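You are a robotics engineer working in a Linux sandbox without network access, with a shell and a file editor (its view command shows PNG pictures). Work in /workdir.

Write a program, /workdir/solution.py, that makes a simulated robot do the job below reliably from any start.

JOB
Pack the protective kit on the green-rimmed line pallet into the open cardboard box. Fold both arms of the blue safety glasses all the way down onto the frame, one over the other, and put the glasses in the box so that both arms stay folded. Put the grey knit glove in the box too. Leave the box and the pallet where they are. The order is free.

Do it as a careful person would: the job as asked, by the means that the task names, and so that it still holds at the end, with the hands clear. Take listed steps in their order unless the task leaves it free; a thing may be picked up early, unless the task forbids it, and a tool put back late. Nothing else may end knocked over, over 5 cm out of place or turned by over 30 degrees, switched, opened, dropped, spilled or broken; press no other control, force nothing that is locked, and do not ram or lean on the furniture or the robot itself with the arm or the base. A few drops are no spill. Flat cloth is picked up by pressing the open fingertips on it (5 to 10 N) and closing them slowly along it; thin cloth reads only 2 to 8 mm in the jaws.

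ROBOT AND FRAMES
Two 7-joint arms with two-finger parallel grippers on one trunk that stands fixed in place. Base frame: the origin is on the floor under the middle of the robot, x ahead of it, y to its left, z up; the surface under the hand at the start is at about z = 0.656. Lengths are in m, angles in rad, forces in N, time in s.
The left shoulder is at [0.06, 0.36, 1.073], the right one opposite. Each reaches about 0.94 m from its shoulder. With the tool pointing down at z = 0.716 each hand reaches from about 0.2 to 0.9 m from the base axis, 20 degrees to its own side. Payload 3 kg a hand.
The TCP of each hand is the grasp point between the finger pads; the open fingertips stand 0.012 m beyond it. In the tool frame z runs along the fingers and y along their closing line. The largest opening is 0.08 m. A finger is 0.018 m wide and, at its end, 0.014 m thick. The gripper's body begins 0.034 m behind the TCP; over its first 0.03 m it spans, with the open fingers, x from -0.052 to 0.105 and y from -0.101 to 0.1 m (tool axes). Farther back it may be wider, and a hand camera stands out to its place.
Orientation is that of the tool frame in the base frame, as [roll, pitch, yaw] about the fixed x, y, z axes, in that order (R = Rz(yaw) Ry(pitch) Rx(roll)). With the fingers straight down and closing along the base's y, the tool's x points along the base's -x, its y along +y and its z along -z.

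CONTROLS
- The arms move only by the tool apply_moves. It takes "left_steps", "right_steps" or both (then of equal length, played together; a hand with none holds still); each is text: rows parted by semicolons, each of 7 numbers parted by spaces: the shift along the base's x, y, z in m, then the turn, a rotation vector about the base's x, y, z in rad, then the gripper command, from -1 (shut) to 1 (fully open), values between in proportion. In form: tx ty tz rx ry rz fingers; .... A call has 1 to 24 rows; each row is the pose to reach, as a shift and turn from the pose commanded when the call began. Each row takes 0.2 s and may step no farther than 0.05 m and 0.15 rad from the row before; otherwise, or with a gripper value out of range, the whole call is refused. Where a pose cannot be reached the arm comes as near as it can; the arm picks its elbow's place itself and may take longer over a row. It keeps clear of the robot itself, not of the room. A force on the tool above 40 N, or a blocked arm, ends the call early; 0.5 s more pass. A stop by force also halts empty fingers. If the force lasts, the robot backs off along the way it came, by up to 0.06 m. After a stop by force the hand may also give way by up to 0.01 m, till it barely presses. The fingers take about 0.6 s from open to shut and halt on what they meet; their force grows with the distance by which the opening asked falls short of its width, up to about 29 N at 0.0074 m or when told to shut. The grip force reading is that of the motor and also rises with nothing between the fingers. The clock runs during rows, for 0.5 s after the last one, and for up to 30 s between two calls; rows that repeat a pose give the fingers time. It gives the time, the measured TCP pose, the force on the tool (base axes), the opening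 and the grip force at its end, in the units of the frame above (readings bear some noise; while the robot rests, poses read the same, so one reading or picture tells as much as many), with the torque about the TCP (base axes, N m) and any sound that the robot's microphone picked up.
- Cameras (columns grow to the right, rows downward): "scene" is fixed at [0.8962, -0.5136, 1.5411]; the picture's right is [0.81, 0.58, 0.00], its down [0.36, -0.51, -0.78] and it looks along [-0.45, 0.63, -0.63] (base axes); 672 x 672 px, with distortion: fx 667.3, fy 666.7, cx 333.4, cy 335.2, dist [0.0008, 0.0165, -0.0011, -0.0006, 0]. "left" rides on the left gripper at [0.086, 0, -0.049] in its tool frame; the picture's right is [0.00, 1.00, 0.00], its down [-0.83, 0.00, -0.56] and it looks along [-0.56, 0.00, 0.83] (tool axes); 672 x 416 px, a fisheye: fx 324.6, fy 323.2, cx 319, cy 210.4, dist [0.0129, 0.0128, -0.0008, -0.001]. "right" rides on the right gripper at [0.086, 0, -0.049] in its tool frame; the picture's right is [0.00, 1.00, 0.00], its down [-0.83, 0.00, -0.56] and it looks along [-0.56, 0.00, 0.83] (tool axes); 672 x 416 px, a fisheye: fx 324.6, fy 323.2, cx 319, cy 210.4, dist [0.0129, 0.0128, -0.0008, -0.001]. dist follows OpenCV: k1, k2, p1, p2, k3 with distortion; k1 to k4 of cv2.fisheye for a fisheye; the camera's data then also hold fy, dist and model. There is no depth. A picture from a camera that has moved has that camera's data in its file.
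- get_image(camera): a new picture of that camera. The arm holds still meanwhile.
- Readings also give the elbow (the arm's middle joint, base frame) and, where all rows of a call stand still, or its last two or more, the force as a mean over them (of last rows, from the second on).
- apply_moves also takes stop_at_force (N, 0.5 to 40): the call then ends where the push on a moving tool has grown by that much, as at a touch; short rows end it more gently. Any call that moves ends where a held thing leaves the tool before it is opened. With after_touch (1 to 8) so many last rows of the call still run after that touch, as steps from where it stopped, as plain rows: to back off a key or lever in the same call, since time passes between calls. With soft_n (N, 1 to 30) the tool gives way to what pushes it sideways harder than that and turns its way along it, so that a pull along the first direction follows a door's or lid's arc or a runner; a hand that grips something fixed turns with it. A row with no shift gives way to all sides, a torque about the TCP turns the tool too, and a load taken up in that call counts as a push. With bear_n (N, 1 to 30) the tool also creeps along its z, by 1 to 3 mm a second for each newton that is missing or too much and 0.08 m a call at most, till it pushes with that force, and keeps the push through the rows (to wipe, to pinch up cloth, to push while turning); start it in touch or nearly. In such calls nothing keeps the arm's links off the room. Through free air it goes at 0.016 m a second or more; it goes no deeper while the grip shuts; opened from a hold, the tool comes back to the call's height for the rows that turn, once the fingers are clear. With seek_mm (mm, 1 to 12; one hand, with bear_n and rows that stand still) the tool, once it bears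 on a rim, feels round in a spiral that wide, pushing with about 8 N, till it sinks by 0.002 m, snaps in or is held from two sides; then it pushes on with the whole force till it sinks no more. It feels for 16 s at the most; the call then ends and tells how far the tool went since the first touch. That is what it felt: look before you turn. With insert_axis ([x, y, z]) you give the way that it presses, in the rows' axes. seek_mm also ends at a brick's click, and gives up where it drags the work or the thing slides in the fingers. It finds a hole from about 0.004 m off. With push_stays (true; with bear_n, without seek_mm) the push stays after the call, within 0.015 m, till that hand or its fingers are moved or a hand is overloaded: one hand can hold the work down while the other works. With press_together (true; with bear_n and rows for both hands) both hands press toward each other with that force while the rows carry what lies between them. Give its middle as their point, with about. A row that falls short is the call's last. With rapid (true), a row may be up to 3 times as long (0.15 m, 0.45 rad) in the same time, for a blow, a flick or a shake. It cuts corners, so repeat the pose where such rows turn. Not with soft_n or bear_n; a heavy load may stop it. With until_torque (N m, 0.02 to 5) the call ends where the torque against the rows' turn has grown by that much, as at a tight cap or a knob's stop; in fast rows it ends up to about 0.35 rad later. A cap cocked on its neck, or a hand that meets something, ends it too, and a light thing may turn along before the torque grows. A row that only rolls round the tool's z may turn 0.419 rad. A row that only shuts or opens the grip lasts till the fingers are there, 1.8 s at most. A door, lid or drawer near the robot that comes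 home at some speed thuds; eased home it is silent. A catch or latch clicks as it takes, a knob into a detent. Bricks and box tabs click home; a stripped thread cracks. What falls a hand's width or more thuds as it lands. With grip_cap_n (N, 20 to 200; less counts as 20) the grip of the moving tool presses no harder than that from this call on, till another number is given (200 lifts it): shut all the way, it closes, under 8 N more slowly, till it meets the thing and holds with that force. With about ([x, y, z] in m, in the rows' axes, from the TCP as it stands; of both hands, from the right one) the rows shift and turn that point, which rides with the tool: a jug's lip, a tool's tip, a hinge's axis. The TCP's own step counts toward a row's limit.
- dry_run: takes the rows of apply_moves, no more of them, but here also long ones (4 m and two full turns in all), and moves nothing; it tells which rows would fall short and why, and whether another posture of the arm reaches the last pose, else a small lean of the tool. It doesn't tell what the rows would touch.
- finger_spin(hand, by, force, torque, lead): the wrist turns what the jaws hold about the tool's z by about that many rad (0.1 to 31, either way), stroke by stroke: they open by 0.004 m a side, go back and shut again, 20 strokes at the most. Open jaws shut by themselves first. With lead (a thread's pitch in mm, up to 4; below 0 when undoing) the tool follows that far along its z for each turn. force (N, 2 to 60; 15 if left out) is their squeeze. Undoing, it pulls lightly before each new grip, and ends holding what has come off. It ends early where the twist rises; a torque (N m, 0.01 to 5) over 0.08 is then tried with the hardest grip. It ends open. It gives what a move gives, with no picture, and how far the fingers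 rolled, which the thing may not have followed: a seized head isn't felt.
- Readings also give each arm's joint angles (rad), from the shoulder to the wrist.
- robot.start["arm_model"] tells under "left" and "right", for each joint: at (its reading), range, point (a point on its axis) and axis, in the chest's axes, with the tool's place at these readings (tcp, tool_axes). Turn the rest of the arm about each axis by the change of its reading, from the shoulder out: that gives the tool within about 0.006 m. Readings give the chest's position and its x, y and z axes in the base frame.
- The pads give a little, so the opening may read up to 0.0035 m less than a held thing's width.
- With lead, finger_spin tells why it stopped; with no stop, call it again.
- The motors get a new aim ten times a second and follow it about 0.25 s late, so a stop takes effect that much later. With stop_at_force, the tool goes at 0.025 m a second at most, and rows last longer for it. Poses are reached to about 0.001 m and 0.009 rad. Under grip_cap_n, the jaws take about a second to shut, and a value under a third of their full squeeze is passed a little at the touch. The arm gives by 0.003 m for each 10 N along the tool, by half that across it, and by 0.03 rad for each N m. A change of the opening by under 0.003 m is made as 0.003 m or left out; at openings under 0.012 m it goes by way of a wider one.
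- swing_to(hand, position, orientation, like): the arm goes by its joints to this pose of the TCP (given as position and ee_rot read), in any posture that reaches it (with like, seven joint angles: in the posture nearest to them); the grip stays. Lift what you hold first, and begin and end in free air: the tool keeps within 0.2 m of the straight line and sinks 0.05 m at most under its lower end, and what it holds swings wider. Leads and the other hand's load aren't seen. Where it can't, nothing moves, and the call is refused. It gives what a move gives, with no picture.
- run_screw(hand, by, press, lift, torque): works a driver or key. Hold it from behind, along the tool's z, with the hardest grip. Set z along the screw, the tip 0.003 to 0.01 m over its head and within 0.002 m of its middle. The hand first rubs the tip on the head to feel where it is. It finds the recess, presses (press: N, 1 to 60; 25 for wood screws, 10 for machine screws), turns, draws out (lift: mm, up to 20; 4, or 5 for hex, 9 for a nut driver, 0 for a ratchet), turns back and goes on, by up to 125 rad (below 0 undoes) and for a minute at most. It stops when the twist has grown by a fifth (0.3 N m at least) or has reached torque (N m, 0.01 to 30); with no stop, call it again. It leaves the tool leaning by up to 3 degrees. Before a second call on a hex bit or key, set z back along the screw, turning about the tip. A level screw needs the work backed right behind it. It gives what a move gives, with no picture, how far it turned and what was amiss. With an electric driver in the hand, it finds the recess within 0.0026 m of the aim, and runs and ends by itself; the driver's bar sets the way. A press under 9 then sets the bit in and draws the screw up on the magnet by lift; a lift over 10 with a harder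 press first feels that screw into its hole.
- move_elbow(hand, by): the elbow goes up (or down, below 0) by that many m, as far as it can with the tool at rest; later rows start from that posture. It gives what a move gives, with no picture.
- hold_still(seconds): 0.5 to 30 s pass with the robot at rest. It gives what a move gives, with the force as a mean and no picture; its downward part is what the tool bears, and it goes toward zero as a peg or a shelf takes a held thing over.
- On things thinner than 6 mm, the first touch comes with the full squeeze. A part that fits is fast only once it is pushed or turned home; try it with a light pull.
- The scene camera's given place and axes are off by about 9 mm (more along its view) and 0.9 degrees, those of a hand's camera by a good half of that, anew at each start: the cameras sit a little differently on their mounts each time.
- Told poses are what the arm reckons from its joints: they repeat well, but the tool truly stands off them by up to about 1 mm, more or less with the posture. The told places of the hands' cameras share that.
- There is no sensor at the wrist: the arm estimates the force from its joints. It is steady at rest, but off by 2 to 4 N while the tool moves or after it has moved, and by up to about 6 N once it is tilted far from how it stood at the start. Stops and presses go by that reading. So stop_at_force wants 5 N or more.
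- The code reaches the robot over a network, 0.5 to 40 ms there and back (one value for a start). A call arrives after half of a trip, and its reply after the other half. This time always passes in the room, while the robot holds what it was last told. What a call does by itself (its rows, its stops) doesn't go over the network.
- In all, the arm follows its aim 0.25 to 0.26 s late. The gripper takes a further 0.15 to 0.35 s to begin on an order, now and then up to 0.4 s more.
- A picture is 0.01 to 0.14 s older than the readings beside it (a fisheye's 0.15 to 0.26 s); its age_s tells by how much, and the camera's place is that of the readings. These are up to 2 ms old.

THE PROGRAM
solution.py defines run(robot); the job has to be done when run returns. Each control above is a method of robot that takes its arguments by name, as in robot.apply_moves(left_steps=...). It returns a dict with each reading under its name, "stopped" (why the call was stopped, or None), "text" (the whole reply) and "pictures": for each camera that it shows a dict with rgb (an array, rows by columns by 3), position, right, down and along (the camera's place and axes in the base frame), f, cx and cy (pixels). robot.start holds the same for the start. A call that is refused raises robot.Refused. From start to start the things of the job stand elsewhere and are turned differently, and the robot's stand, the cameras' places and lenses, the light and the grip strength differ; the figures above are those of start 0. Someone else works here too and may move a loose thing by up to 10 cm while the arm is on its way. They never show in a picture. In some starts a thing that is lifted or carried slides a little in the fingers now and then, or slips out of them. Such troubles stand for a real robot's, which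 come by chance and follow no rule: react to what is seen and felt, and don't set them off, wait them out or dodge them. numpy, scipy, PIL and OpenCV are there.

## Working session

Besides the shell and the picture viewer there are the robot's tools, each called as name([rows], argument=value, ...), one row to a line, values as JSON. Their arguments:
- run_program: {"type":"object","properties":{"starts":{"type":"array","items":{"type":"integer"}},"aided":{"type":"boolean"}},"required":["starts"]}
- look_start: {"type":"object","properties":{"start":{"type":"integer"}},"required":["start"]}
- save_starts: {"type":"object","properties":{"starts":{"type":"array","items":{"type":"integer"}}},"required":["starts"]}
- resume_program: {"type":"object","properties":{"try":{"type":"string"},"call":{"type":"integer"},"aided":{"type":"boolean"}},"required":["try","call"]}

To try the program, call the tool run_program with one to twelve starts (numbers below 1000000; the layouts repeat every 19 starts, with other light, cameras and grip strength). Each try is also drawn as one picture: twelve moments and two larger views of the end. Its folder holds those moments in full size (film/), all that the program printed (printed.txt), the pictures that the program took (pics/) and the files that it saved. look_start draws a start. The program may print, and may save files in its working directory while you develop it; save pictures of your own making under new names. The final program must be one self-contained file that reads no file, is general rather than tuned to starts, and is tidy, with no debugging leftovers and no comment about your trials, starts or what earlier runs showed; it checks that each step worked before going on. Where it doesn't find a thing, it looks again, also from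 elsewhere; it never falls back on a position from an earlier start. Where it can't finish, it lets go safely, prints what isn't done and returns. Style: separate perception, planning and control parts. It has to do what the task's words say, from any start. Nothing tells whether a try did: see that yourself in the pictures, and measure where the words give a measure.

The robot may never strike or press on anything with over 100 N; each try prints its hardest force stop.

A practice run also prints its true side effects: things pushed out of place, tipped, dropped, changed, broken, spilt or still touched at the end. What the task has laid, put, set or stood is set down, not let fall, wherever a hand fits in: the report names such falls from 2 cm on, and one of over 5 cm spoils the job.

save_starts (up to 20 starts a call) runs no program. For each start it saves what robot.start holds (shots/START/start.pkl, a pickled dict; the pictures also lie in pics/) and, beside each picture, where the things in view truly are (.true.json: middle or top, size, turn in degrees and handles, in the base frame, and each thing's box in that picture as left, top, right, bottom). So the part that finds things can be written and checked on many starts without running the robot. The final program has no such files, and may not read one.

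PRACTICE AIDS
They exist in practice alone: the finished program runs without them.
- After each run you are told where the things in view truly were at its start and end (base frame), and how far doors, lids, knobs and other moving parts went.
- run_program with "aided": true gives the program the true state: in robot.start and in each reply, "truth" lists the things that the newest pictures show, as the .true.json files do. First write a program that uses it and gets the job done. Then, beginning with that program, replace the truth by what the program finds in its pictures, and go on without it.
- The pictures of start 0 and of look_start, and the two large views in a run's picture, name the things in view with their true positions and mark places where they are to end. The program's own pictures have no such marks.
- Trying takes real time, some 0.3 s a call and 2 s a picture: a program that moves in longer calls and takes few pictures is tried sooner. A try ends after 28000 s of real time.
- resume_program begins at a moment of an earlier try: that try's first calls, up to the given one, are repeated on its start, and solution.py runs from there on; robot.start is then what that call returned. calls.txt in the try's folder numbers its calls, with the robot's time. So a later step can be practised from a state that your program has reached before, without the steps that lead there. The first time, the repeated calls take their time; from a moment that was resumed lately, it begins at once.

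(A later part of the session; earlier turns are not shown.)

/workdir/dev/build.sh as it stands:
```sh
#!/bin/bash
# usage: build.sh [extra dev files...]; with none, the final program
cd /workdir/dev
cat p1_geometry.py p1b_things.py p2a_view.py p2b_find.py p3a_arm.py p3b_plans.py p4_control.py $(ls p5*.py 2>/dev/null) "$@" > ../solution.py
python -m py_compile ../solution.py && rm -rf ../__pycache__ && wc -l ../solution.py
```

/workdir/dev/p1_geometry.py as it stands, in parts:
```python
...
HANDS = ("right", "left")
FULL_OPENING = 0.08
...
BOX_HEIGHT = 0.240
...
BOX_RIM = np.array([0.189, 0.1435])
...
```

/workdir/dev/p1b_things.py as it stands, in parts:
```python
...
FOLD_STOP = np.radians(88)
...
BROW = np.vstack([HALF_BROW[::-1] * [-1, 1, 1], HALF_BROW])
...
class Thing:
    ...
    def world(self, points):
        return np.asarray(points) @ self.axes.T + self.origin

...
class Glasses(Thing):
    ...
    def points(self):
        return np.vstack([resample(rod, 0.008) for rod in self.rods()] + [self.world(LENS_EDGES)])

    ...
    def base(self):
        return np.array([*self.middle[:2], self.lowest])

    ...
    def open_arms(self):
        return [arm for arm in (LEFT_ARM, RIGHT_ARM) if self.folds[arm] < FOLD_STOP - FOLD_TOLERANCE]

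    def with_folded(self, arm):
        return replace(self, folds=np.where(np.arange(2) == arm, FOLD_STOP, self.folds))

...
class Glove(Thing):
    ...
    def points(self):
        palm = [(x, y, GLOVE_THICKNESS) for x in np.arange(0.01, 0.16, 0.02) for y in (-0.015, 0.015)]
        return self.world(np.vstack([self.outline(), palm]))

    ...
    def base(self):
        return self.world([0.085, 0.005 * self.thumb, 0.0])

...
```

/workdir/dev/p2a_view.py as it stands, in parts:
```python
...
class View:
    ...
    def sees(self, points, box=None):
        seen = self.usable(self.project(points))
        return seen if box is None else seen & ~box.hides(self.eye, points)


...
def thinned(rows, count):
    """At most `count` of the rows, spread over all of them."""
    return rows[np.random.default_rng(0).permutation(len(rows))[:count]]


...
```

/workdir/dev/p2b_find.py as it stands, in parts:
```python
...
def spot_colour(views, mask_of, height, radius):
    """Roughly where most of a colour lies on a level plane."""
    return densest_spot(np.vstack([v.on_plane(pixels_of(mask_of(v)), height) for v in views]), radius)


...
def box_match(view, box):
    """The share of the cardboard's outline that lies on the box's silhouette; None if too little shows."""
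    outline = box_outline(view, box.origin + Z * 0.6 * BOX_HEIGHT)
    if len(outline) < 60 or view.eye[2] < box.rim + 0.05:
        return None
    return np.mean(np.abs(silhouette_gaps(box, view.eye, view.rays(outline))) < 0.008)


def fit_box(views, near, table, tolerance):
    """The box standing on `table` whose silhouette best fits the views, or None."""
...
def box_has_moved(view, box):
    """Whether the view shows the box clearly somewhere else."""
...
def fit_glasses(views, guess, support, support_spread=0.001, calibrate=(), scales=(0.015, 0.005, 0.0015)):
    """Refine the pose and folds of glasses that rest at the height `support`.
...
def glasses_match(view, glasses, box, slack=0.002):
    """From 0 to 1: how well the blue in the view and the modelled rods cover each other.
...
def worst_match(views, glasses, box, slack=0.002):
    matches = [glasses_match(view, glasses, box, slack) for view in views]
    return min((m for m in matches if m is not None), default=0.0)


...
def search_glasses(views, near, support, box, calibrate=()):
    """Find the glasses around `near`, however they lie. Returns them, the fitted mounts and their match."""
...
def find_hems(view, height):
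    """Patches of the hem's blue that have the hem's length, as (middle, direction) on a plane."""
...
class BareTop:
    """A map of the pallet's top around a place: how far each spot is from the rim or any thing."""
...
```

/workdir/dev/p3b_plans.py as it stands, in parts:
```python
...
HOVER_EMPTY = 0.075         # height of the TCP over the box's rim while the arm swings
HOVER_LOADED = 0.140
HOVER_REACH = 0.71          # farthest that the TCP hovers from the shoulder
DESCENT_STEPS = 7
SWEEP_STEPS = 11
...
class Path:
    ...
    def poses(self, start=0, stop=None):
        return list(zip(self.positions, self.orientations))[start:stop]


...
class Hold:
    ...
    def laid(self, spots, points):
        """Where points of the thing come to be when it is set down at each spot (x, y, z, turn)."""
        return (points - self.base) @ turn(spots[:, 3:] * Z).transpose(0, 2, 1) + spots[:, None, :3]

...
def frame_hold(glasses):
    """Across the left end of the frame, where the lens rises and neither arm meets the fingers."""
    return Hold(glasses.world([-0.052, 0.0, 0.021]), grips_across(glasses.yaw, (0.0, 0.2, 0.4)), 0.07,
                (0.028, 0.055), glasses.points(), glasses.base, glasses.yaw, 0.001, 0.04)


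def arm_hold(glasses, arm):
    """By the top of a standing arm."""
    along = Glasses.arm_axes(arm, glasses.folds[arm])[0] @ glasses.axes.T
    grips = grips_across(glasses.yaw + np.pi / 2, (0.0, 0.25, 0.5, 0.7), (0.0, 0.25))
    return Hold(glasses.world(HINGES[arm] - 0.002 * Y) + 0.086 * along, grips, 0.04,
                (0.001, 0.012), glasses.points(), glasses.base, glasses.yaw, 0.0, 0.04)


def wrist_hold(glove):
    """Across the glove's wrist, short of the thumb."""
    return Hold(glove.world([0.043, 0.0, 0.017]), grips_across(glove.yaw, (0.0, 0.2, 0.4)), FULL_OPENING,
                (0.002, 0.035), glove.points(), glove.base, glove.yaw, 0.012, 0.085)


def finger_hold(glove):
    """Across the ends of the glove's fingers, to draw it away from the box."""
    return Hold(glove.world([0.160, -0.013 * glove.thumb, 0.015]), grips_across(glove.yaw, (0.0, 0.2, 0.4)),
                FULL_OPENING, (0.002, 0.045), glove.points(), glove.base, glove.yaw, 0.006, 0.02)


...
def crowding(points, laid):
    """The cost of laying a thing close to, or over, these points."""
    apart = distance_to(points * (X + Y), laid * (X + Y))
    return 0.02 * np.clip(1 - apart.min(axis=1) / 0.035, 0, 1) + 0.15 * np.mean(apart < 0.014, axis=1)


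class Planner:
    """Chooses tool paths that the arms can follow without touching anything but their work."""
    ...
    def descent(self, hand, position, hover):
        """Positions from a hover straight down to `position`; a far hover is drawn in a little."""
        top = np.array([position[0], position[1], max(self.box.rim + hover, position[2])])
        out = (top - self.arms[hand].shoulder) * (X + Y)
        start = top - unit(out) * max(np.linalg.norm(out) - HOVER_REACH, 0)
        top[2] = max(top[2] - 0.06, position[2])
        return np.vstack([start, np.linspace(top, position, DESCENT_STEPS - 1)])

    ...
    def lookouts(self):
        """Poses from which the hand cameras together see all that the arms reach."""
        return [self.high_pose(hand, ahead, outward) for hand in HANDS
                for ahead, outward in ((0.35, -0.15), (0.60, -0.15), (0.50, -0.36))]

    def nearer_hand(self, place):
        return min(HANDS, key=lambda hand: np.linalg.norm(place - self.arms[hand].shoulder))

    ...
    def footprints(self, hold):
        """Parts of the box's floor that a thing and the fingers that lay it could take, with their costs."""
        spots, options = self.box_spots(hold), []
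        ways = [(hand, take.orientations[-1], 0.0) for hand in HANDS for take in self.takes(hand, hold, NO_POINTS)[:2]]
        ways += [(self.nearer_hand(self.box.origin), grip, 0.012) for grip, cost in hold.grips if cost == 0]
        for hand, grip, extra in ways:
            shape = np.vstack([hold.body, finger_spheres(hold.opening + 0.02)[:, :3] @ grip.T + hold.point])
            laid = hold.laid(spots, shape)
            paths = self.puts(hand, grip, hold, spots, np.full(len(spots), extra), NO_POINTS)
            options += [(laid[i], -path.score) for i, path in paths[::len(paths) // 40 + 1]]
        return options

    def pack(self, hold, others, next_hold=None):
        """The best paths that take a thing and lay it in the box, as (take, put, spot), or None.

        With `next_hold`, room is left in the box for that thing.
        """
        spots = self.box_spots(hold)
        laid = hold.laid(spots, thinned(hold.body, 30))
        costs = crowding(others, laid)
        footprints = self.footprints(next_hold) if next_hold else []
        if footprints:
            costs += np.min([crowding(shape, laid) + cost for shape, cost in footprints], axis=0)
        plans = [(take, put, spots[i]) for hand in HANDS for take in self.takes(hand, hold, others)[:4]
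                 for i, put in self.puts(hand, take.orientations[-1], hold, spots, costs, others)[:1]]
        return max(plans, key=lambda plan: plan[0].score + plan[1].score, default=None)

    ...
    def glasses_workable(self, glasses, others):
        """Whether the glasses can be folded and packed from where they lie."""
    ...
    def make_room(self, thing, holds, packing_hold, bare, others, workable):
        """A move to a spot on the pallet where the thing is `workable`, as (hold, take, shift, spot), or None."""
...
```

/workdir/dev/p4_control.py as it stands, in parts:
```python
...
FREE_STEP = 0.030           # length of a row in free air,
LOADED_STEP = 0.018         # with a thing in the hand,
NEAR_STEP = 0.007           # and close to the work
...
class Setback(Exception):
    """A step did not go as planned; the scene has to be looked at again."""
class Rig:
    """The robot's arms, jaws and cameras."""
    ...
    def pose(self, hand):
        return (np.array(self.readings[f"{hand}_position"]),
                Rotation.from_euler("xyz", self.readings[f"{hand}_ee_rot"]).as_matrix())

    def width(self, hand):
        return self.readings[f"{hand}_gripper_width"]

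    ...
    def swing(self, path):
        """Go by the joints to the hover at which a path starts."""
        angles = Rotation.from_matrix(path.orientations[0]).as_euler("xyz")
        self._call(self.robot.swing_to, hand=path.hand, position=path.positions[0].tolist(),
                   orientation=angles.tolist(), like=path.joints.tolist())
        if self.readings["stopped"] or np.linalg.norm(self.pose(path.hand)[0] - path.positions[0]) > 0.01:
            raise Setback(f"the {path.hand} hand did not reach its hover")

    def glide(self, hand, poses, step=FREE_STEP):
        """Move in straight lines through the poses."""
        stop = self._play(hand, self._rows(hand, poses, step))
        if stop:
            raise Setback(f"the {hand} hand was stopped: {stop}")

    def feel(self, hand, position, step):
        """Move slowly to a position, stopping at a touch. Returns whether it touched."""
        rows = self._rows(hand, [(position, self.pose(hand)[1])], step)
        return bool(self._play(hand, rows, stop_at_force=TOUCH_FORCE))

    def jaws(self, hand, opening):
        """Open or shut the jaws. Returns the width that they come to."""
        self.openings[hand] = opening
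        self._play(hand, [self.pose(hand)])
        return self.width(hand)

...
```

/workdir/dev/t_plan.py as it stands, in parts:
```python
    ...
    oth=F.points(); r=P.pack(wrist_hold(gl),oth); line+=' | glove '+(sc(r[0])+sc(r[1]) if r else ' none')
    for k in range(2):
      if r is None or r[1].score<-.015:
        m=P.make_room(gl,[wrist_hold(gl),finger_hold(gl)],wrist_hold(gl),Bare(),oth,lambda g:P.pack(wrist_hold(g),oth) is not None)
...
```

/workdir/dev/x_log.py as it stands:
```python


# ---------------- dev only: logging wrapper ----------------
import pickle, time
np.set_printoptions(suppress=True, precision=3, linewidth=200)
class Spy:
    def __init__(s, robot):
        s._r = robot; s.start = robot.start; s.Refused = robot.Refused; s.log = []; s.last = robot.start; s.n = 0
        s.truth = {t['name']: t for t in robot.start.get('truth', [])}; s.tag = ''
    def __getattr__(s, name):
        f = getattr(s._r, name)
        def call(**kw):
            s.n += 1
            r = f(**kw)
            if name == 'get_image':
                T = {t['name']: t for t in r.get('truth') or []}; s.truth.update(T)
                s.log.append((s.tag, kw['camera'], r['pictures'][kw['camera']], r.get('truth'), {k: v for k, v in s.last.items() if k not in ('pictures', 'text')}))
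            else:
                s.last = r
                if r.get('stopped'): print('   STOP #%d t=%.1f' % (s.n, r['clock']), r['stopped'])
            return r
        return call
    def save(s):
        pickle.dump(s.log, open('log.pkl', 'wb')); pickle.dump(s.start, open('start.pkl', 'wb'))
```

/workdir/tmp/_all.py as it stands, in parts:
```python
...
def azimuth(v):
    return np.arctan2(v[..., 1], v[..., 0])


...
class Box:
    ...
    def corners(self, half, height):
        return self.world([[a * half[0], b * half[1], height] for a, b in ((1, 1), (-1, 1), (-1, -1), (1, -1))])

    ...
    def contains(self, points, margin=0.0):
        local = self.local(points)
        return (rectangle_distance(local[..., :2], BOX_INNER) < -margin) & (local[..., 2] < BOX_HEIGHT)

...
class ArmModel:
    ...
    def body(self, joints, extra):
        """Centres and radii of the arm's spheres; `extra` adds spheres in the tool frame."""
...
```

View /workdir/tmp/lay.png

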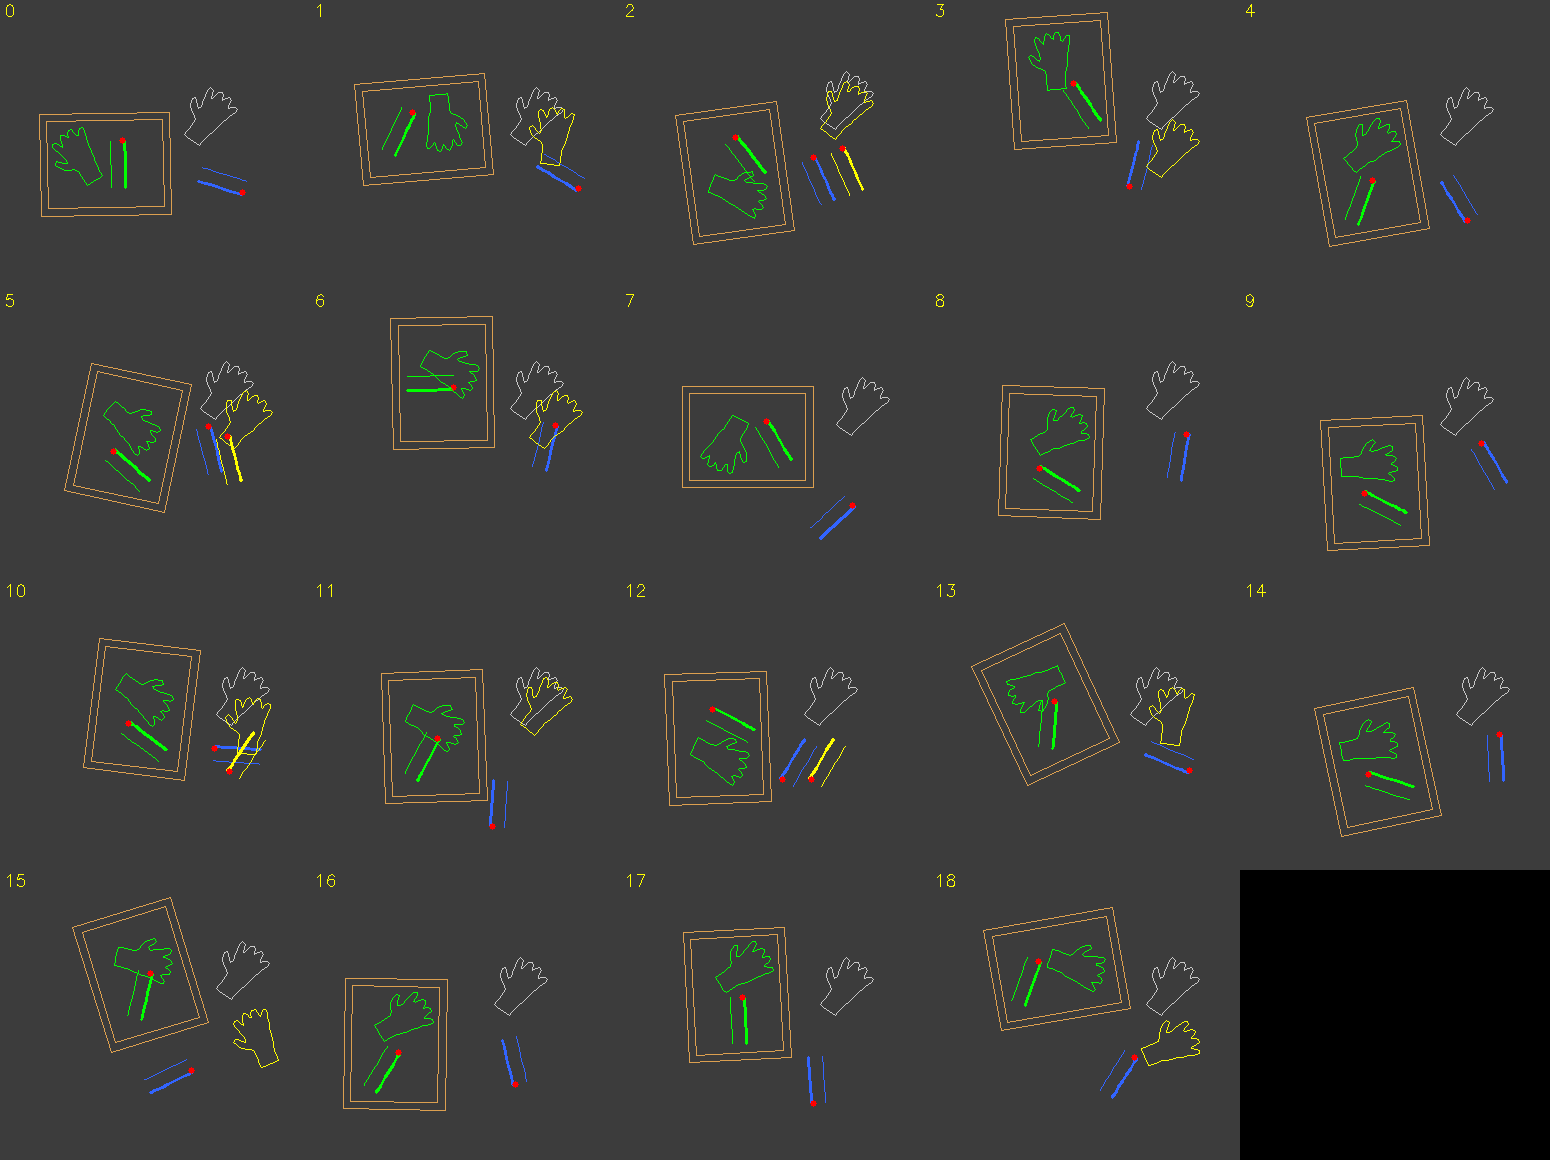

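```bash
cd /workdir && python - <<'E'
p='dev/p3b_plans.py'; s=open(p).read()
s=s.replace("return 0.02 * np.clip(1 - apart.min(axis=1) / 0.035, 0, 1) + 0.15 * np.mean(apart < 0.014, axis=1)","return 0.08 * np.clip(1 - apart.min(axis=1) / 0.03, 0, 1) ** 2 + 0.3 * np.mean(apart < 0.014, axis=1)")
s=s.replace("paths[::len(paths) // 40 + 1]]","paths[::len(paths) // 80 + 1]]")
s=s.replace("laid = hold.laid(spots, thinned(hold.body, 30))","laid = hold.laid(spots, hold.body[::2])")
open(p,'w').write(s)
E
sed -i 's/for k in range(2)/for k in range(1)/; s/r\[1\].score<-.015/r[1].score<-.03/' dev/t_plan.py; python dev/t_plan.py
```

```text
 0 fold r 17r  1 | glasses l 17l 23 | glove l  2l  9 t 2.0 1.8 0.4
 1 fold r 17r 20 | glasses l 20l  4 | glove  none SHIFT wr 20r 79 then l 20l  9 t 2.0 0.9 1.7
 2 SHIFT r 20r 80 fold r 17r 20 | glasses l 17l 28 | glove l 17l 17 t 3.3 3.0 0.4
 3 fold r 17r 14 | glasses l 17l-55 | glove  none SHIFT wr 20r 77 then l 20l-63 t 2.0 0.9 1.8
 4 fold l 14r  1 | glasses r  3r 32 | glove r 20r  7 t 1.8 3.2 0.5
 5 SHIFT r 16r 81 fold r 17r 20 | glasses r 17r 14 | glove  none SHIFT fr 20r 78 then l 20l 20 t 2.8 1.2 1.2
 6 fold r 17r 20 | glasses l  8l-53 | glove  none SHIFT wr 13r 75 then l 20l-86 t 1.8 1.0 1.3
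 7 fold l 17l 20 | glasses l 16l 24 | glove r 20r  6 t 2.1 1.4 0.3
 8 fold r 17l 20 | glasses r 17r 17 | glove r 17r  8 t 2.1 1.8 0.3
 9 fold r 17l 20 | glasses r 17r 24 | glove r 14r 12 t 2.3 2.0 0.4
10 SHIFT r 20r 79 fold l 17r 20 | glasses r 17r 12 | glove r 14r-91 SHIFT wr 19r 74 then l 20l 16 t 2.8 1.8 1.8
11 fold l  2r -9 | glasses l 13l 18 | glove r 17r  3 t 1.9 3.2 0.4
12 SHIFT r 20r 79 fold r 14r 20 | glasses l 20l -8 | glove l 17l 12 t 3.0 2.7 0.5
13 fold r 17r 10 | glasses l 17l -8 | glove  none SHIFT wr 20r 79 then l 20l  6 t 1.9 1.5 1.7
14 fold r 17l 20 | glasses r 17r 24 | glove r 20r  9 t 2.4 1.8 0.3
15 fold r 17r 20 | glasses l -2l -7 | glove  none SHIFT wr 20r 53 then l 20l  6 t 2.3 1.6 1.6
16 fold l 17r 20 | glasses l 17l 21 | glove l 20l 12 t 2.5 2.7 0.5
17 fold r 17r 10 | glasses l 17l 19 | glove l 20l  6 t 2.1 3.3 0.5
18 fold r 17r 20 | glasses l 17l -5 | glove  none SHIFT wr 17r 74 then l 14l  4 t 2.6 1.0 1.8
```

View /workdir/tmp/lay.png

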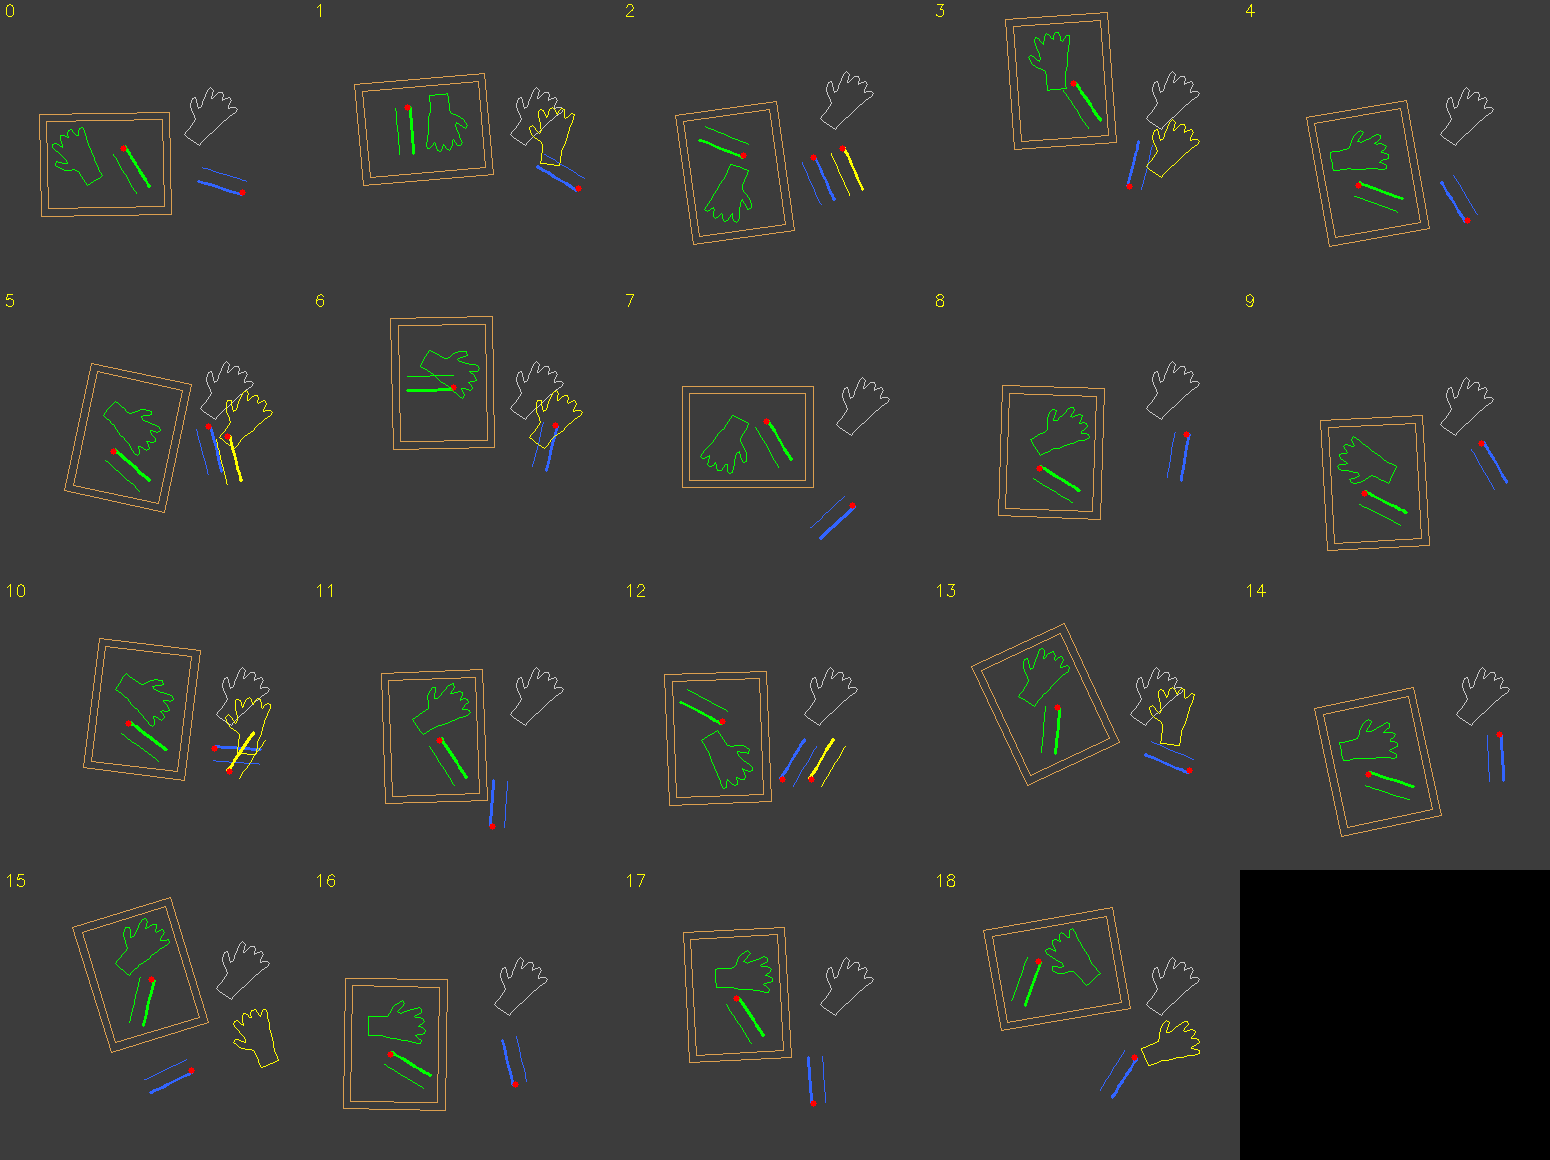

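```bash
cd /workdir && cat >> dev/p4_control.py <<'E'


class Pilot:
    """Makes whole motions of one hand at a time, with the other hand parked."""

    def __init__(self, rig, planner):
        self.rig, self.planner = rig, planner
        self.busy_hand = None

    def rise(self, hand, hover=HOVER_EMPTY, step=FREE_STEP):
        position, orientation = self.rig.pose(hand)
        if self.planner.box is not None and position[2] < self.planner.box.rim + hover - 0.005:
            way = self.planner.descent(hand, position, hover)[-2::-1]
            self.rig.glide(hand, [(point, orientation) for point in way], step)

    def park(self, hand):
        parking = self.planner.parking(hand)
        if np.linalg.norm(self.rig.pose(hand)[0] - parking.positions[0]) > 0.02:
            self.rise(hand)
            self.rig.swing(parking)

    def fly(self, path):
        """Bring a hand to the hover at which a path starts."""
        self.park(HANDS[1 - HANDS.index(path.hand)])
        self.rise(path.hand)
        self.rig.swing(path)
        self.busy_hand = path.hand

    def come_down(self, path, opening, check):
        """Follow a path's descent, calling `check` at its hover and again shortly before its end."""
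        self.fly(path)
        self.rig.jaws(path.hand, opening)
        check(path.hand)
        self.rig.glide(path.hand, path.poses(1, DESCENT_STEPS - 1))
        check(path.hand)
        self.rig.glide(path.hand, path.poses(DESCENT_STEPS - 1, DESCENT_STEPS), NEAR_STEP)

    def fold(self, path, check):
        """Sweep an arm of the glasses down, and press it lightly onto its stop."""
        self.come_down(path, 0.0, check)
        sweep = path.poses(DESCENT_STEPS, DESCENT_STEPS + SWEEP_STEPS)
        end, orientation = sweep.pop()
        self.rig.glide(path.hand, sweep + [(end + 0.003 * Z, orientation)], NEAR_STEP)
        self.rig.feel(path.hand, end - 0.002 * Z, 0.0005)
        self.rig.glide(path.hand, [(end + 0.02 * Z, orientation)], NEAR_STEP)
        self.rise(path.hand)

    def pick(self, take, hold, check):
        self.come_down(take, hold.opening, check)
        self.rig.jaws(take.hand, 0.0)
        self.check_grip(take.hand, hold)

    def holds(self, hand, hold):
        return self.rig.openings[hand] == 0 and hold.widths[0] < self.rig.width(hand) < hold.widths[1]

    def check_grip(self, hand, hold):
        if not self.holds(hand, hold):
            raise Setback(f"the {hand} hand does not hold its thing")

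    def lay(self, path, hold, start):
        """Follow a path from the step `start` on, feel for the support at its end, and let go."""
        hand, end = path.hand, path.positions[-1]
        self.rig.glide(hand, path.poses(start, -1) + [(end + 0.02 * Z, path.orientations[-1])], LOADED_STEP)
        self.check_grip(hand, hold)
        self.rig.feel(hand, end, 0.002)
        self.release(hand, hold)

    def release(self, hand, hold):
        self.rig.jaws(hand, hold.opening)
        position, orientation = self.rig.pose(hand)
        self.rig.glide(hand, [(position + 0.04 * Z, orientation)], NEAR_STEP)
        self.rise(hand)

    def put_back(self, take, hold):
        """After a setback: return what the hand still holds to where it lay, and let go."""
        if not self.holds(take.hand, hold):
            self.release(take.hand, hold)
        elif np.linalg.norm(self.rig.pose(take.hand)[0] - hold.point) < 0.01:
            self.release(take.hand, hold)
        else:
            self.rise(take.hand, HOVER_LOADED, LOADED_STEP)
            self.rig.swing(take)
            self.lay(take, hold, 1)

    def carry(self, take, put, hold, check, check_box):
        """Take a thing, lift it over the rim, and lay it in the box."""
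        try:
            self.pick(take, hold, check)
            self.rig.glide(take.hand, take.poses(0, -1)[::-1], LOADED_STEP)
            self.check_grip(take.hand, hold)
            self.rig.swing(put)
            check_box(take.hand)
            self.lay(put, hold, 1)
        except Setback:
            self.put_back(take, hold)
            raise

    def shift(self, take, path, hold, check):
        """Take a thing, and move it low over the pallet."""
        try:
            self.pick(take, hold, check)
            self.lay(path, hold, 0)
        except Setback:
            self.put_back(take, hold)
            raise
E
cat > dev/p5_job.py <<'E'


# ======================================================================================
# The job: keep track of the things, and choose the next step from what is seen
# ======================================================================================

PALLET_HEIGHT = 0.72        # first guess; the fit of the glasses measures it
GOOD_MATCH = 0.75
MOST_STEPS = 14             # for each of the two things


class NotFound(Exception):
    """A thing was not seen, although it was looked for from several places."""


def surroundings(place, size):
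    """The corners of a cube that rests on a place."""
    return place + size * (np.array(list(product((-0.5, 0.5), repeat=3))) + Z / 2)


class Scout:
    """Moves the hand cameras to find the things, and holds what is known about them."""

    def __init__(self, rig, planner, pilot):
        self.rig, self.planner, self.pilot = rig, planner, pilot
        self.table = PALLET_HEIGHT
        self.glasses = self.glove = None
        self.calibrated = set()
        self.views = list(rig.first_views)      # the latest pictures, oldest first

    @property
    def box(self):
        return self.planner.box

    def view(self, name):
        self.views = self.views[-3:] + [self.rig.view(name)]
        return self.views[-1]

    def look(self, hand, points, yaws, lean=0.0, distance=0.34):
        """A list with one view of the points, or an empty one if the hand can't get there."""
        path = self.planner.look(hand, points, yaws, lean, distance)
        if path is None:
            return []
        self.pilot.fly(path)
        self.rig.jaws(hand, FULL_OPENING)
        return [self.view(hand)]

    def wider_search(self):
        """Groups of views from ever more places: the latest ones, then new ones all over the work."""
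        yield self.views[::-1]
        for hand in HANDS:
            self.pilot.park(hand)
        yield [self.view("scene")]
        for lookout in self.planner.lookouts():
            self.pilot.fly(lookout)
            yield [self.view(lookout.hand)]

    def hand_for(self, place):
        """The hand that is to look at a place: the one at work, if it is not too far away."""
        hand = self.pilot.busy_hand
        if hand is None or np.linalg.norm((place - self.planner.arms[hand].shoulder)[:2]) > HOVER_REACH:
            return self.planner.nearer_hand(place)
        return hand

    def support_at(self, place):
        return self.box.floor if self.box.contains(place) else self.table

    # ---- the box ----

    def spot_box(self):
        for views in self.wider_search():
            near = spot_colour(views, cardboard_mask, self.table + 0.6 * BOX_HEIGHT, 0.25)
            box = None if near is None else fit_box(views, near, self.table, 0.008)
            if box is not None:
                self.planner.box = box
                return
        raise NotFound("the box")

    def measure_box(self):
        """Fit the box in a view from above it."""
        for _ in range(3):
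            rim = self.box.corners(BOX_RIM + 0.02, BOX_HEIGHT + 0.001)
            views = self.look(self.hand_for(self.box.origin), rim, self.box.yaw + np.array([-1, 1]) * np.pi / 2, 0.3, 0.38)
            box = fit_box(views, self.box.origin, self.table, 0.004)
            if box is not None and (box_match(views[0], box) or 0) > 0.7:
                self.planner.box = box
                return
            self.spot_box()
        raise NotFound("the box")

    def check_box(self, hand):
        if box_has_moved(self.view(hand), self.box):
            self.planner.box = fit_box(self.views[-1:], self.box.origin, self.table, 0.004)
            raise Setback("the box has been moved")

    # ---- the glasses ----

    def examine_glasses(self, hand, near):
        """Fit the glasses in views from three sides. This also calibrates the hand's camera, once."""
        camera = self.rig.cameras[hand]
        toward, views = azimuth(near - self.planner.arms[hand].shoulder), []
        for side, lean in ((-1.3, 0.3), (0.0, 0.0), (1.3, 0.15)):
            place = np.array([*near[:2], self.support_at(near)])
            views += self.look(hand, surroundings(place, 0.13), [toward + side], lean)
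            seen = spot_colour(views, frame_mask, place[2] + 0.04, 0.09)
            if seen is None:
                return False
            near = seen
        glasses, mounts, match = search_glasses(views, near, self.support_at(near), self.box,
                                                () if hand in self.calibrated else (camera,))
        if match < GOOD_MATCH:
            return False
        if not self.calibrated and not self.box.contains(glasses.middle):
            self.table = glasses.lowest
        camera.mount = mounts.get(camera, camera.mount)
        self.calibrated.add(hand)
        self.glasses = glasses
        return True

    def find_glasses(self, hand=None):
        for views in self.wider_search():
            near = spot_colour(views, frame_mask, self.table + 0.04, 0.09)
            if near is not None and self.examine_glasses(hand or self.hand_for(near), near):
                return
        raise NotFound("the glasses")

    def track_glasses(self, expected):
        """Look at the glasses from the side, where they are expected; search if they are not there."""
        sides = expected.yaw + np.array([-1, 1]) * np.pi / 2
        views = self.look(self.hand_for(expected.middle), expected.points(), sides)
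        if views:
            glasses, _ = fit_glasses(views, expected, self.support_at(expected.middle))
            if worst_match(views, glasses, self.box) > 0.88:
                self.glasses = glasses
                return
        self.find_glasses()

    def check_glasses(self, hand):
        self.check_box(hand)
        view = self.views[-1]
        if glasses_match(view, self.glasses, self.box) is None:
            return
        seen, _ = fit_glasses([view], self.glasses, self.glasses.lowest)
        moved = np.linalg.norm(seen.world(BROW) - self.glasses.world(BROW), axis=1).max()
        if moved > 0.007 or worst_match([view], self.glasses, self.box, 0.005) < 0.5:
            raise Setback("the glasses have been moved")

    # ---- the glove ----

    def track_glove(self, expected):
        """Look at the glove from above, where it is expected. Returns whether it was found."""
        toward = azimuth(expected.base - self.planner.arms[self.hand_for(expected.base)].shoulder)
        for view in self.look(self.hand_for(expected.base), expected.points(), [toward], 0.3):
            glove = find_glove(view, self.table, self.box)
            if glove is not None:
                self.glove = glove
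                return True
        return False

    def find_glove(self):
        if self.glove is not None and self.track_glove(self.glove):
            return
        for views in self.wider_search():
            glimpse = next(filter(None, (find_glove(view, self.table, self.box) for view in views)), None)
            if glimpse is not None and self.track_glove(glimpse):
                return
        raise NotFound("the glove")

    def check_glove(self, hand):
        self.check_box(hand)
        view, hem = self.views[-1], self.glove.hem
        if view.sees(self.glove.world([[0, -0.03, 0.016], [0, 0.03, 0.016]]), self.box).all():
            if not any(np.linalg.norm(middle - hem) < 0.010 for middle, _ in find_hems(view, hem[2])):
                raise Setback("the glove has been moved")

    # ---- the pallet ----

    def bare_top(self, place):
        """A map of the free pallet around a place, from two views."""
        hand = self.planner.nearer_hand(place - Y * 0.2)
        toward, views = azimuth(place - self.planner.arms[hand].shoulder), []
        for side in (-0.8, 0.8):
            views += self.look(hand, surroundings(place, 0.1), [toward + side], 0.3, 0.45)
        return BareTop(views, place, self.table, self.box)


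class Packer:
    """Does the job step by step, looking again after each step."""

    def __init__(self, robot):
        self.rig, self.planner = Rig(robot), Planner(robot.start)
        self.pilot = Pilot(self.rig, self.planner)
        self.scout = Scout(self.rig, self.planner, self.pilot)

    def survey(self):
        scout = self.scout
        scout.spot_box()
        for hand in HANDS:
            scout.find_glasses(hand)
        scout.measure_box()
        scout.find_glove()

    def glasses_done(self):
        glasses = self.scout.glasses
        return self.planner.box.contains(glasses.points()).all() and not glasses.open_arms

    def glove_done(self):
        return self.planner.box.contains(self.scout.glove.points()).mean() > 0.9

    def glasses_step(self):
        """Do the next thing that the glasses need. Returns how they are expected to lie after it."""
        scout, planner = self.scout, self.planner
        glasses, others = scout.glasses, scout.glove.points()
        folded = replace(glasses, folds=np.full(2, FOLD_STOP))
        if not glasses.lens_down:
            raise NotFound("a way to turn the glasses")
        if planner.box.contains(glasses.middle) or planner.glasses_workable(glasses, others):
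            if glasses.open_arms:
                arm = glasses.open_arms[0]
                path = planner.fold(glasses, arm, others, self.pilot.busy_hand)
                if path is None:
                    raise NotFound("a way to fold")
                self.pilot.fold(path, scout.check_glasses)
                return glasses.with_folded(arm)
            hold = frame_hold(glasses)
            take, put, spot = planner.pack(hold, others, None if self.glove_done() else wrist_hold(scout.glove))
            self.pilot.carry(take, put, hold, scout.check_glasses, scout.check_box)
            return hold.moved(glasses, spot)
        holds = [arm_hold(glasses, arm) for arm in glasses.open_arms] + [frame_hold(glasses)]
        plan = planner.make_room(glasses, holds, frame_hold(folded), scout.bare_top(glasses.base), others,
                                 lambda moved: planner.glasses_workable(moved, others))
        if plan is None:
            raise NotFound("room for the glasses")
        hold, take, shift, spot = plan
        self.pilot.shift(take, shift, hold, scout.check_glasses)
        return hold.moved(glasses, spot)

    def glove_step(self):
        """Pack the glove, or first move it to where it can be packed. Returns how it is expected to lie."""
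        scout, planner = self.scout, self.planner
        glove, others = scout.glove, scout.glasses.points()
        hold = wrist_hold(glove)
        plan = planner.pack(hold, others)
        if plan is None or (plan[1].score < -0.03 and plan[1].hand != planner.nearer_hand(planner.box.origin)):
            room = planner.make_room(glove, [hold, finger_hold(glove)], hold, scout.bare_top(glove.hem), others,
                                     lambda moved: planner.pack(wrist_hold(moved), others) is not None)
            if room is not None:
                hold, take, shift, spot = room
                self.pilot.shift(take, shift, hold, scout.check_glove)
                return hold.moved(glove, spot)
        if plan is None:
            raise NotFound("a way to pack the glove")
        take, put, spot = plan
        self.pilot.carry(take, put, hold, scout.check_glove, scout.check_box)
        return hold.moved(glove, spot)

    def work(self):
        scout = self.scout
        self.survey()
        for _ in range(2 * MOST_STEPS):
            try:
                if not self.glasses_done():
                    scout.track_glasses(self.glasses_step())
                elif not self.glove_done():
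                    scout.glove = self.glove_step()
                    scout.find_glove()
                    if self.glove_done():
                        scout.track_glasses(scout.glasses)
                else:
                    return
            except Setback as setback:
                print(f"Looking again: {setback}.")
                scout.measure_box()
                scout.find_glove()
                scout.track_glasses(scout.glasses)


def run(robot):
    packer = Packer(robot)
    try:
        packer.work()
    except (NotFound, Setback) as trouble:
        print(f"Not found: {trouble}.")
    for hand in HANDS:
        packer.pilot.park(hand)
    print("done", packer.glasses_done(), packer.glove_done())
E
cat > dev/x_trace.py <<'E'
_run = run
def run(robot):
    import traceback, builtins
    spy = Spy(robot); out = open('trace.txt', 'w'); depth = [0]
    def say(*a): print('%5.1f #%-3d' % (spy.last['clock'], spy.n) + ' ' * depth[0], *a, file=out, flush=True)
    spy.say = say
    def show(a):
        if isinstance(a, Path): return '%s[%s s%.0f]' % (a.hand[0], a.positions[-1].round(3), a.score * 1e3)
        if isinstance(a, Glasses): return 'G%s y%.0f up%s f%s' % (a.origin.round(3), np.degrees(a.yaw), a.axes[2].round(2), np.degrees(a.folds).round(1))
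        if isinstance(a, Glove): return 'V%s y%.0f t%d' % (a.origin.round(3), np.degrees(a.yaw), a.thumb)
        if isinstance(a, Box): return 'B%s y%.1f' % (a.origin.round(3), np.degrees(a.yaw))
        if isinstance(a, (str, int, float, np.bool_)): return str(a)[:40]
        if isinstance(a, np.ndarray) and a.size == 3: return str(a.round(3))
        return ''
    def tr(kind):
        T = spy.truth; g = T.get('safety glasses')
        if kind == 'g' and g: return 'TRUE %s y%s tilt%s f%s' % (g['centre'], g['yaw'], g['tilt'], [T.get(n, {}).get('now') for n in ('glasses left arm', 'glasses right arm')])
        if kind == 'v' and 'knit glove' in T: return 'TRUE %s' % T['knit glove']['centre']
        if kind == 'b' and 'open carton' in T: return 'TRUE %s y%s' % (T['open carton']['top'], T['open carton']['yaw'])
        return ''
    def hook(cls, name, after=None):
        f = getattr(cls, name, None)
        if f is None: return
        def g(self, *a, **k):
            if not after: say('>' + name, ' '.join(filter(None, map(show, a))))
            old = spy.tag; spy.tag = name; depth[0] += 1; t = time.process_time()
            try: r = f(self, *a, **k)
            except Exception as e:
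                depth[0] -= 1; spy.tag = old
                if not hasattr(e, 'said'): e.said = 1; say('!' + name, repr(e)[:200])
                raise
            depth[0] -= 1; spy.tag = old
            if after: say(name, show(r), after(self, *a))
            return r
        setattr(cls, name, g)
    G = lambda s, *a: show(s.glasses) + ' ' + tr('g') + ' pic%d' % len(spy.log)
    V = lambda s, *a: show(s.glove) + (' mid%s ' % s.glove.base.round(3) if s.glove else '') + tr('v') + ' pic%d' % len(spy.log)
    for n in ('examine_glasses', 'track_glasses'): hook(Scout, n, G)
    hook(Scout, 'track_glove', V)
    for n in ('spot_box', 'measure_box'): hook(Scout, n, lambda s, *a: show(s.box) + ' ' + tr('b'))
    for n in ('check_glasses', 'check_glove', 'bare_top'): hook(Scout, n, lambda s, *a, n=n: tr('g' if 'sses' in n else 'v') + ' pic%d' % len(spy.log))
    for n in ('fold', 'carry', 'shift', 'put_back', 'roll'): hook(Pilot, n)
    hook(Pilot, 'check_grip', lambda s, h, *a: 'w%.4f z%.3f' % (s.rig.width(h), s.rig.pose(h)[0][2]))
    hook(Rig, 'feel', lambda s, h, p, *a: 'left%.4f F%s w%.4f' % (np.linalg.norm(s.pose(h)[0] - p), s.readings[h + '_wrist_force'], s.width(h)))
    try: _run(spy)
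    except Exception: say(traceback.format_exc()); raise
    finally: say('END cpu %.0f' % time.process_time()); spy.save()
E
sed -i "s/if r.get('stopped'): print('   STOP #%d t=%.1f' % (s.n, r\['clock'\]), r\['stopped'\])/if r.get('stopped') and 'as was asked' not in r['stopped'] or 'sound' in r: s.say('STOP', r.get('stopped'), r.get('sound', ''))/; s/s.tag = ''$/s.tag = ''; s.say = print/" dev/x_log.py; dev/build.sh x_log.py x_trace.py
```

```text
1732 ../solution.py
```

run_program(starts=[9,1], aided=true)

```text
start 9: the program ran to its end; ended at 914 s after 596 calls; force stops 0; side effects: none; picture: runs/009_start9/film.png
truly, at the start (base frame, m): glasses left arm middle [0.571, -0.2, 0.82], turned to 0.0 degrees (shut 0.0, open 88.0); glasses right arm middle [0.451, -0.28, 0.82], turned to 0.0 degrees (shut 0.0, open 88.0); safety glasses middle [0.503, -0.227, 0.74], turned -150.0 degrees; open carton top [0.448, 0.129, 0.726], turned 3.0 degrees; knit glove middle [0.688, -0.153, 0.733]; open cardboard box middle [0.45, 0.126, 0.84], turned 3.0 degrees
truly, at the end (base frame, m): glasses left arm middle [0.571, -0.2, 0.82], turned to 0.0 degrees (shut 0.0, open 88.0); glasses right arm middle [0.451, -0.28, 0.82], turned to 0.0 degrees (shut 0.0, open 88.0); safety glasses middle [0.503, -0.227, 0.74], turned -150.0 degrees; open carton top [0.448, 0.129, 0.726], turned 3.0 degrees; knit glove middle [0.688, -0.153, 0.733]; open cardboard box middle [0.45, 0.126, 0.84], turned 3.0 degrees
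truly, parts that move: glasses left arm turns from 0 (shut) to 88 (open) degrees: 0 at the start, 0 to 0 on the way, 0 at the end; glasses right arm turns from 0 (shut) to 88 (open) degrees: 0 at the start, 0 to 0 on the way, 0 at the end; conveyor roller turns from 0 (shut) to 360 (open) degrees: 0 at the start, 0 to 0 on the way, 0 at the end; conveyor roller turns from 0 (shut) to 360 (open) degrees: 0 at the start, 0 to 0 on the way, 0 at the end; first pallet turntable turns from 0 (shut) to 360 (open) degrees: 0 at the start, 0 to 0 on the way, 0 at the end; conveyor roller turns from 0 (shut) to 360 (open) degrees: 0 at the start, 0 to 0 on the way, 0 at the end; conveyor roller turns from 0 (shut) to 360 (open) degrees: 0 at the start, 0 to 0 on the way, 0 at the end; conveyor roller turns from 0 (shut) to 360 (open) degrees: 0 at the start, 0 to 0 on the way, 0 at the end
Looking again: the glasses have been moved.
Looking again: the glasses have been moved.
Looking again: the glasses have been moved.
Looking again: the glasses have been moved.
Looking again: the glasses have been moved.
Looking again: the glasses have been moved.
Looking again: the glasses have been moved.
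Looking again: the glasses have been moved.
Looking again: the glasses have been moved.
Looking again: the glasses have been moved.
Looking again: the glasses have been moved.
Looking again: the glasses have been moved.
Looking again: the glasses have been moved.
Looking again: the glasses have been moved.
Looking again: the glasses have been moved.
Looking again: the glasses have been moved.
Looking again: the glasses have been moved.
Looking again: the glasses have been moved.
Looking again: the glasses have been moved.
Looking again: the glasses have been moved.
Looking again: the glasses have been moved.
Looking again: the glasses have been moved.
Looking again: the glasses have been moved.
Looking again: the glasses have been moved.
Looking again: the glasses have been moved.
Looking again: the glasses have been moved.
Looking again: the glasses have been moved.
Looking again: the glasses have been moved.
done False False

start 1: the program ran to its end; ended at 1461 s after 946 calls; force stops 0; side effects: none; picture: runs/009_start1/film.png
truly, at the start (base frame, m): glasses left arm middle [0.467, -0.288, 0.82], turned to 0.0 degrees (shut 0.0, open 88.0); glasses right arm middle [0.534, -0.161, 0.82], turned to 0.0 degrees (shut 0.0, open 88.0); safety glasses middle [0.513, -0.232, 0.74], turned 59.0 degrees; open carton top [0.647, 0.195, 0.726], turned -85.0 degrees; knit glove middle [0.688, -0.153, 0.733]; open cardboard box middle [0.644, 0.193, 0.84], turned -85.0 degrees
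truly, at the end (base frame, m): glasses left arm middle [0.652, 0.244, 0.769], turned to 88.0 degrees (shut 0.0, open 88.0); glasses right arm middle [0.628, 0.233, 0.769], turned to 88.0 degrees (shut 0.0, open 88.0); safety glasses middle [0.638, 0.254, 0.746], turned -173.0 degrees; open carton top [0.647, 0.195, 0.726], turned -85.0 degrees; knit glove middle [0.626, -0.204, 0.733]; open cardboard box middle [0.644, 0.193, 0.84], turned -85.0 degrees
truly, parts that move: glasses left arm turns from 0 (shut) to 88 (open) degrees: 0 at the start, 0 to 88 on the way, 88 at the end; glasses right arm turns from 0 (shut) to 88 (open) degrees: 0 at the start, 0 to 88 on the way, 88 at the end; first pallet turntable turns from 0 (shut) to 360 (open) degrees: 0 at the start, 0 to 0 on the way, 0 at the end; conveyor roller turns from 0 (shut) to 360 (open) degrees: 0 at the start, 0 to 0 on the way, 0 at the end; conveyor roller turns from 0 (shut) to 360 (open) degrees: 0 at the start, 0 to 0 on the way, 0 at the end; conveyor roller turns from 0 (shut) to 360 (open) degrees: 0 at the start, 0 to 0 on the way, 0 at the end; conveyor roller turns from 0 (shut) to 360 (open) degrees: 0 at the start, 0 to 0 on the way, 0 at the end; conveyor roller turns from 0 (shut) to 360 (open) degrees: 0 at the start, 0 to 0 on the way, 0 at the end
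Looking again: the right hand does not hold its thing.
Looking again: the glove has been moved.
Looking again: the glove has been moved.
Looking again: the glove has been moved.
Looking again: the glove has been moved.
Looking again: the glove has been moved.
Looking again: the glove has been moved.
Looking again: the glove has been moved.
Looking again: the glove has been moved.
Looking again: the glove has been moved.
Looking again: the glove has been moved.
Looking again: the glove has been moved.
Looking again: the glove has been moved.
Looking again: the glove has been moved.
Looking again: the glove has been moved.
Looking again: the glove has been moved.
Looking again: the glove has been moved.
Looking again: the glove has been moved.
Looking again: the glove has been moved.
Looking again: the glove has been moved.
Looking again: the glove has been moved.
Looking again: the glove has been moved.
Looking again: the glove has been moved.
Looking again: the glove has been moved.
Looking again: the glove has been moved.
done True False
```

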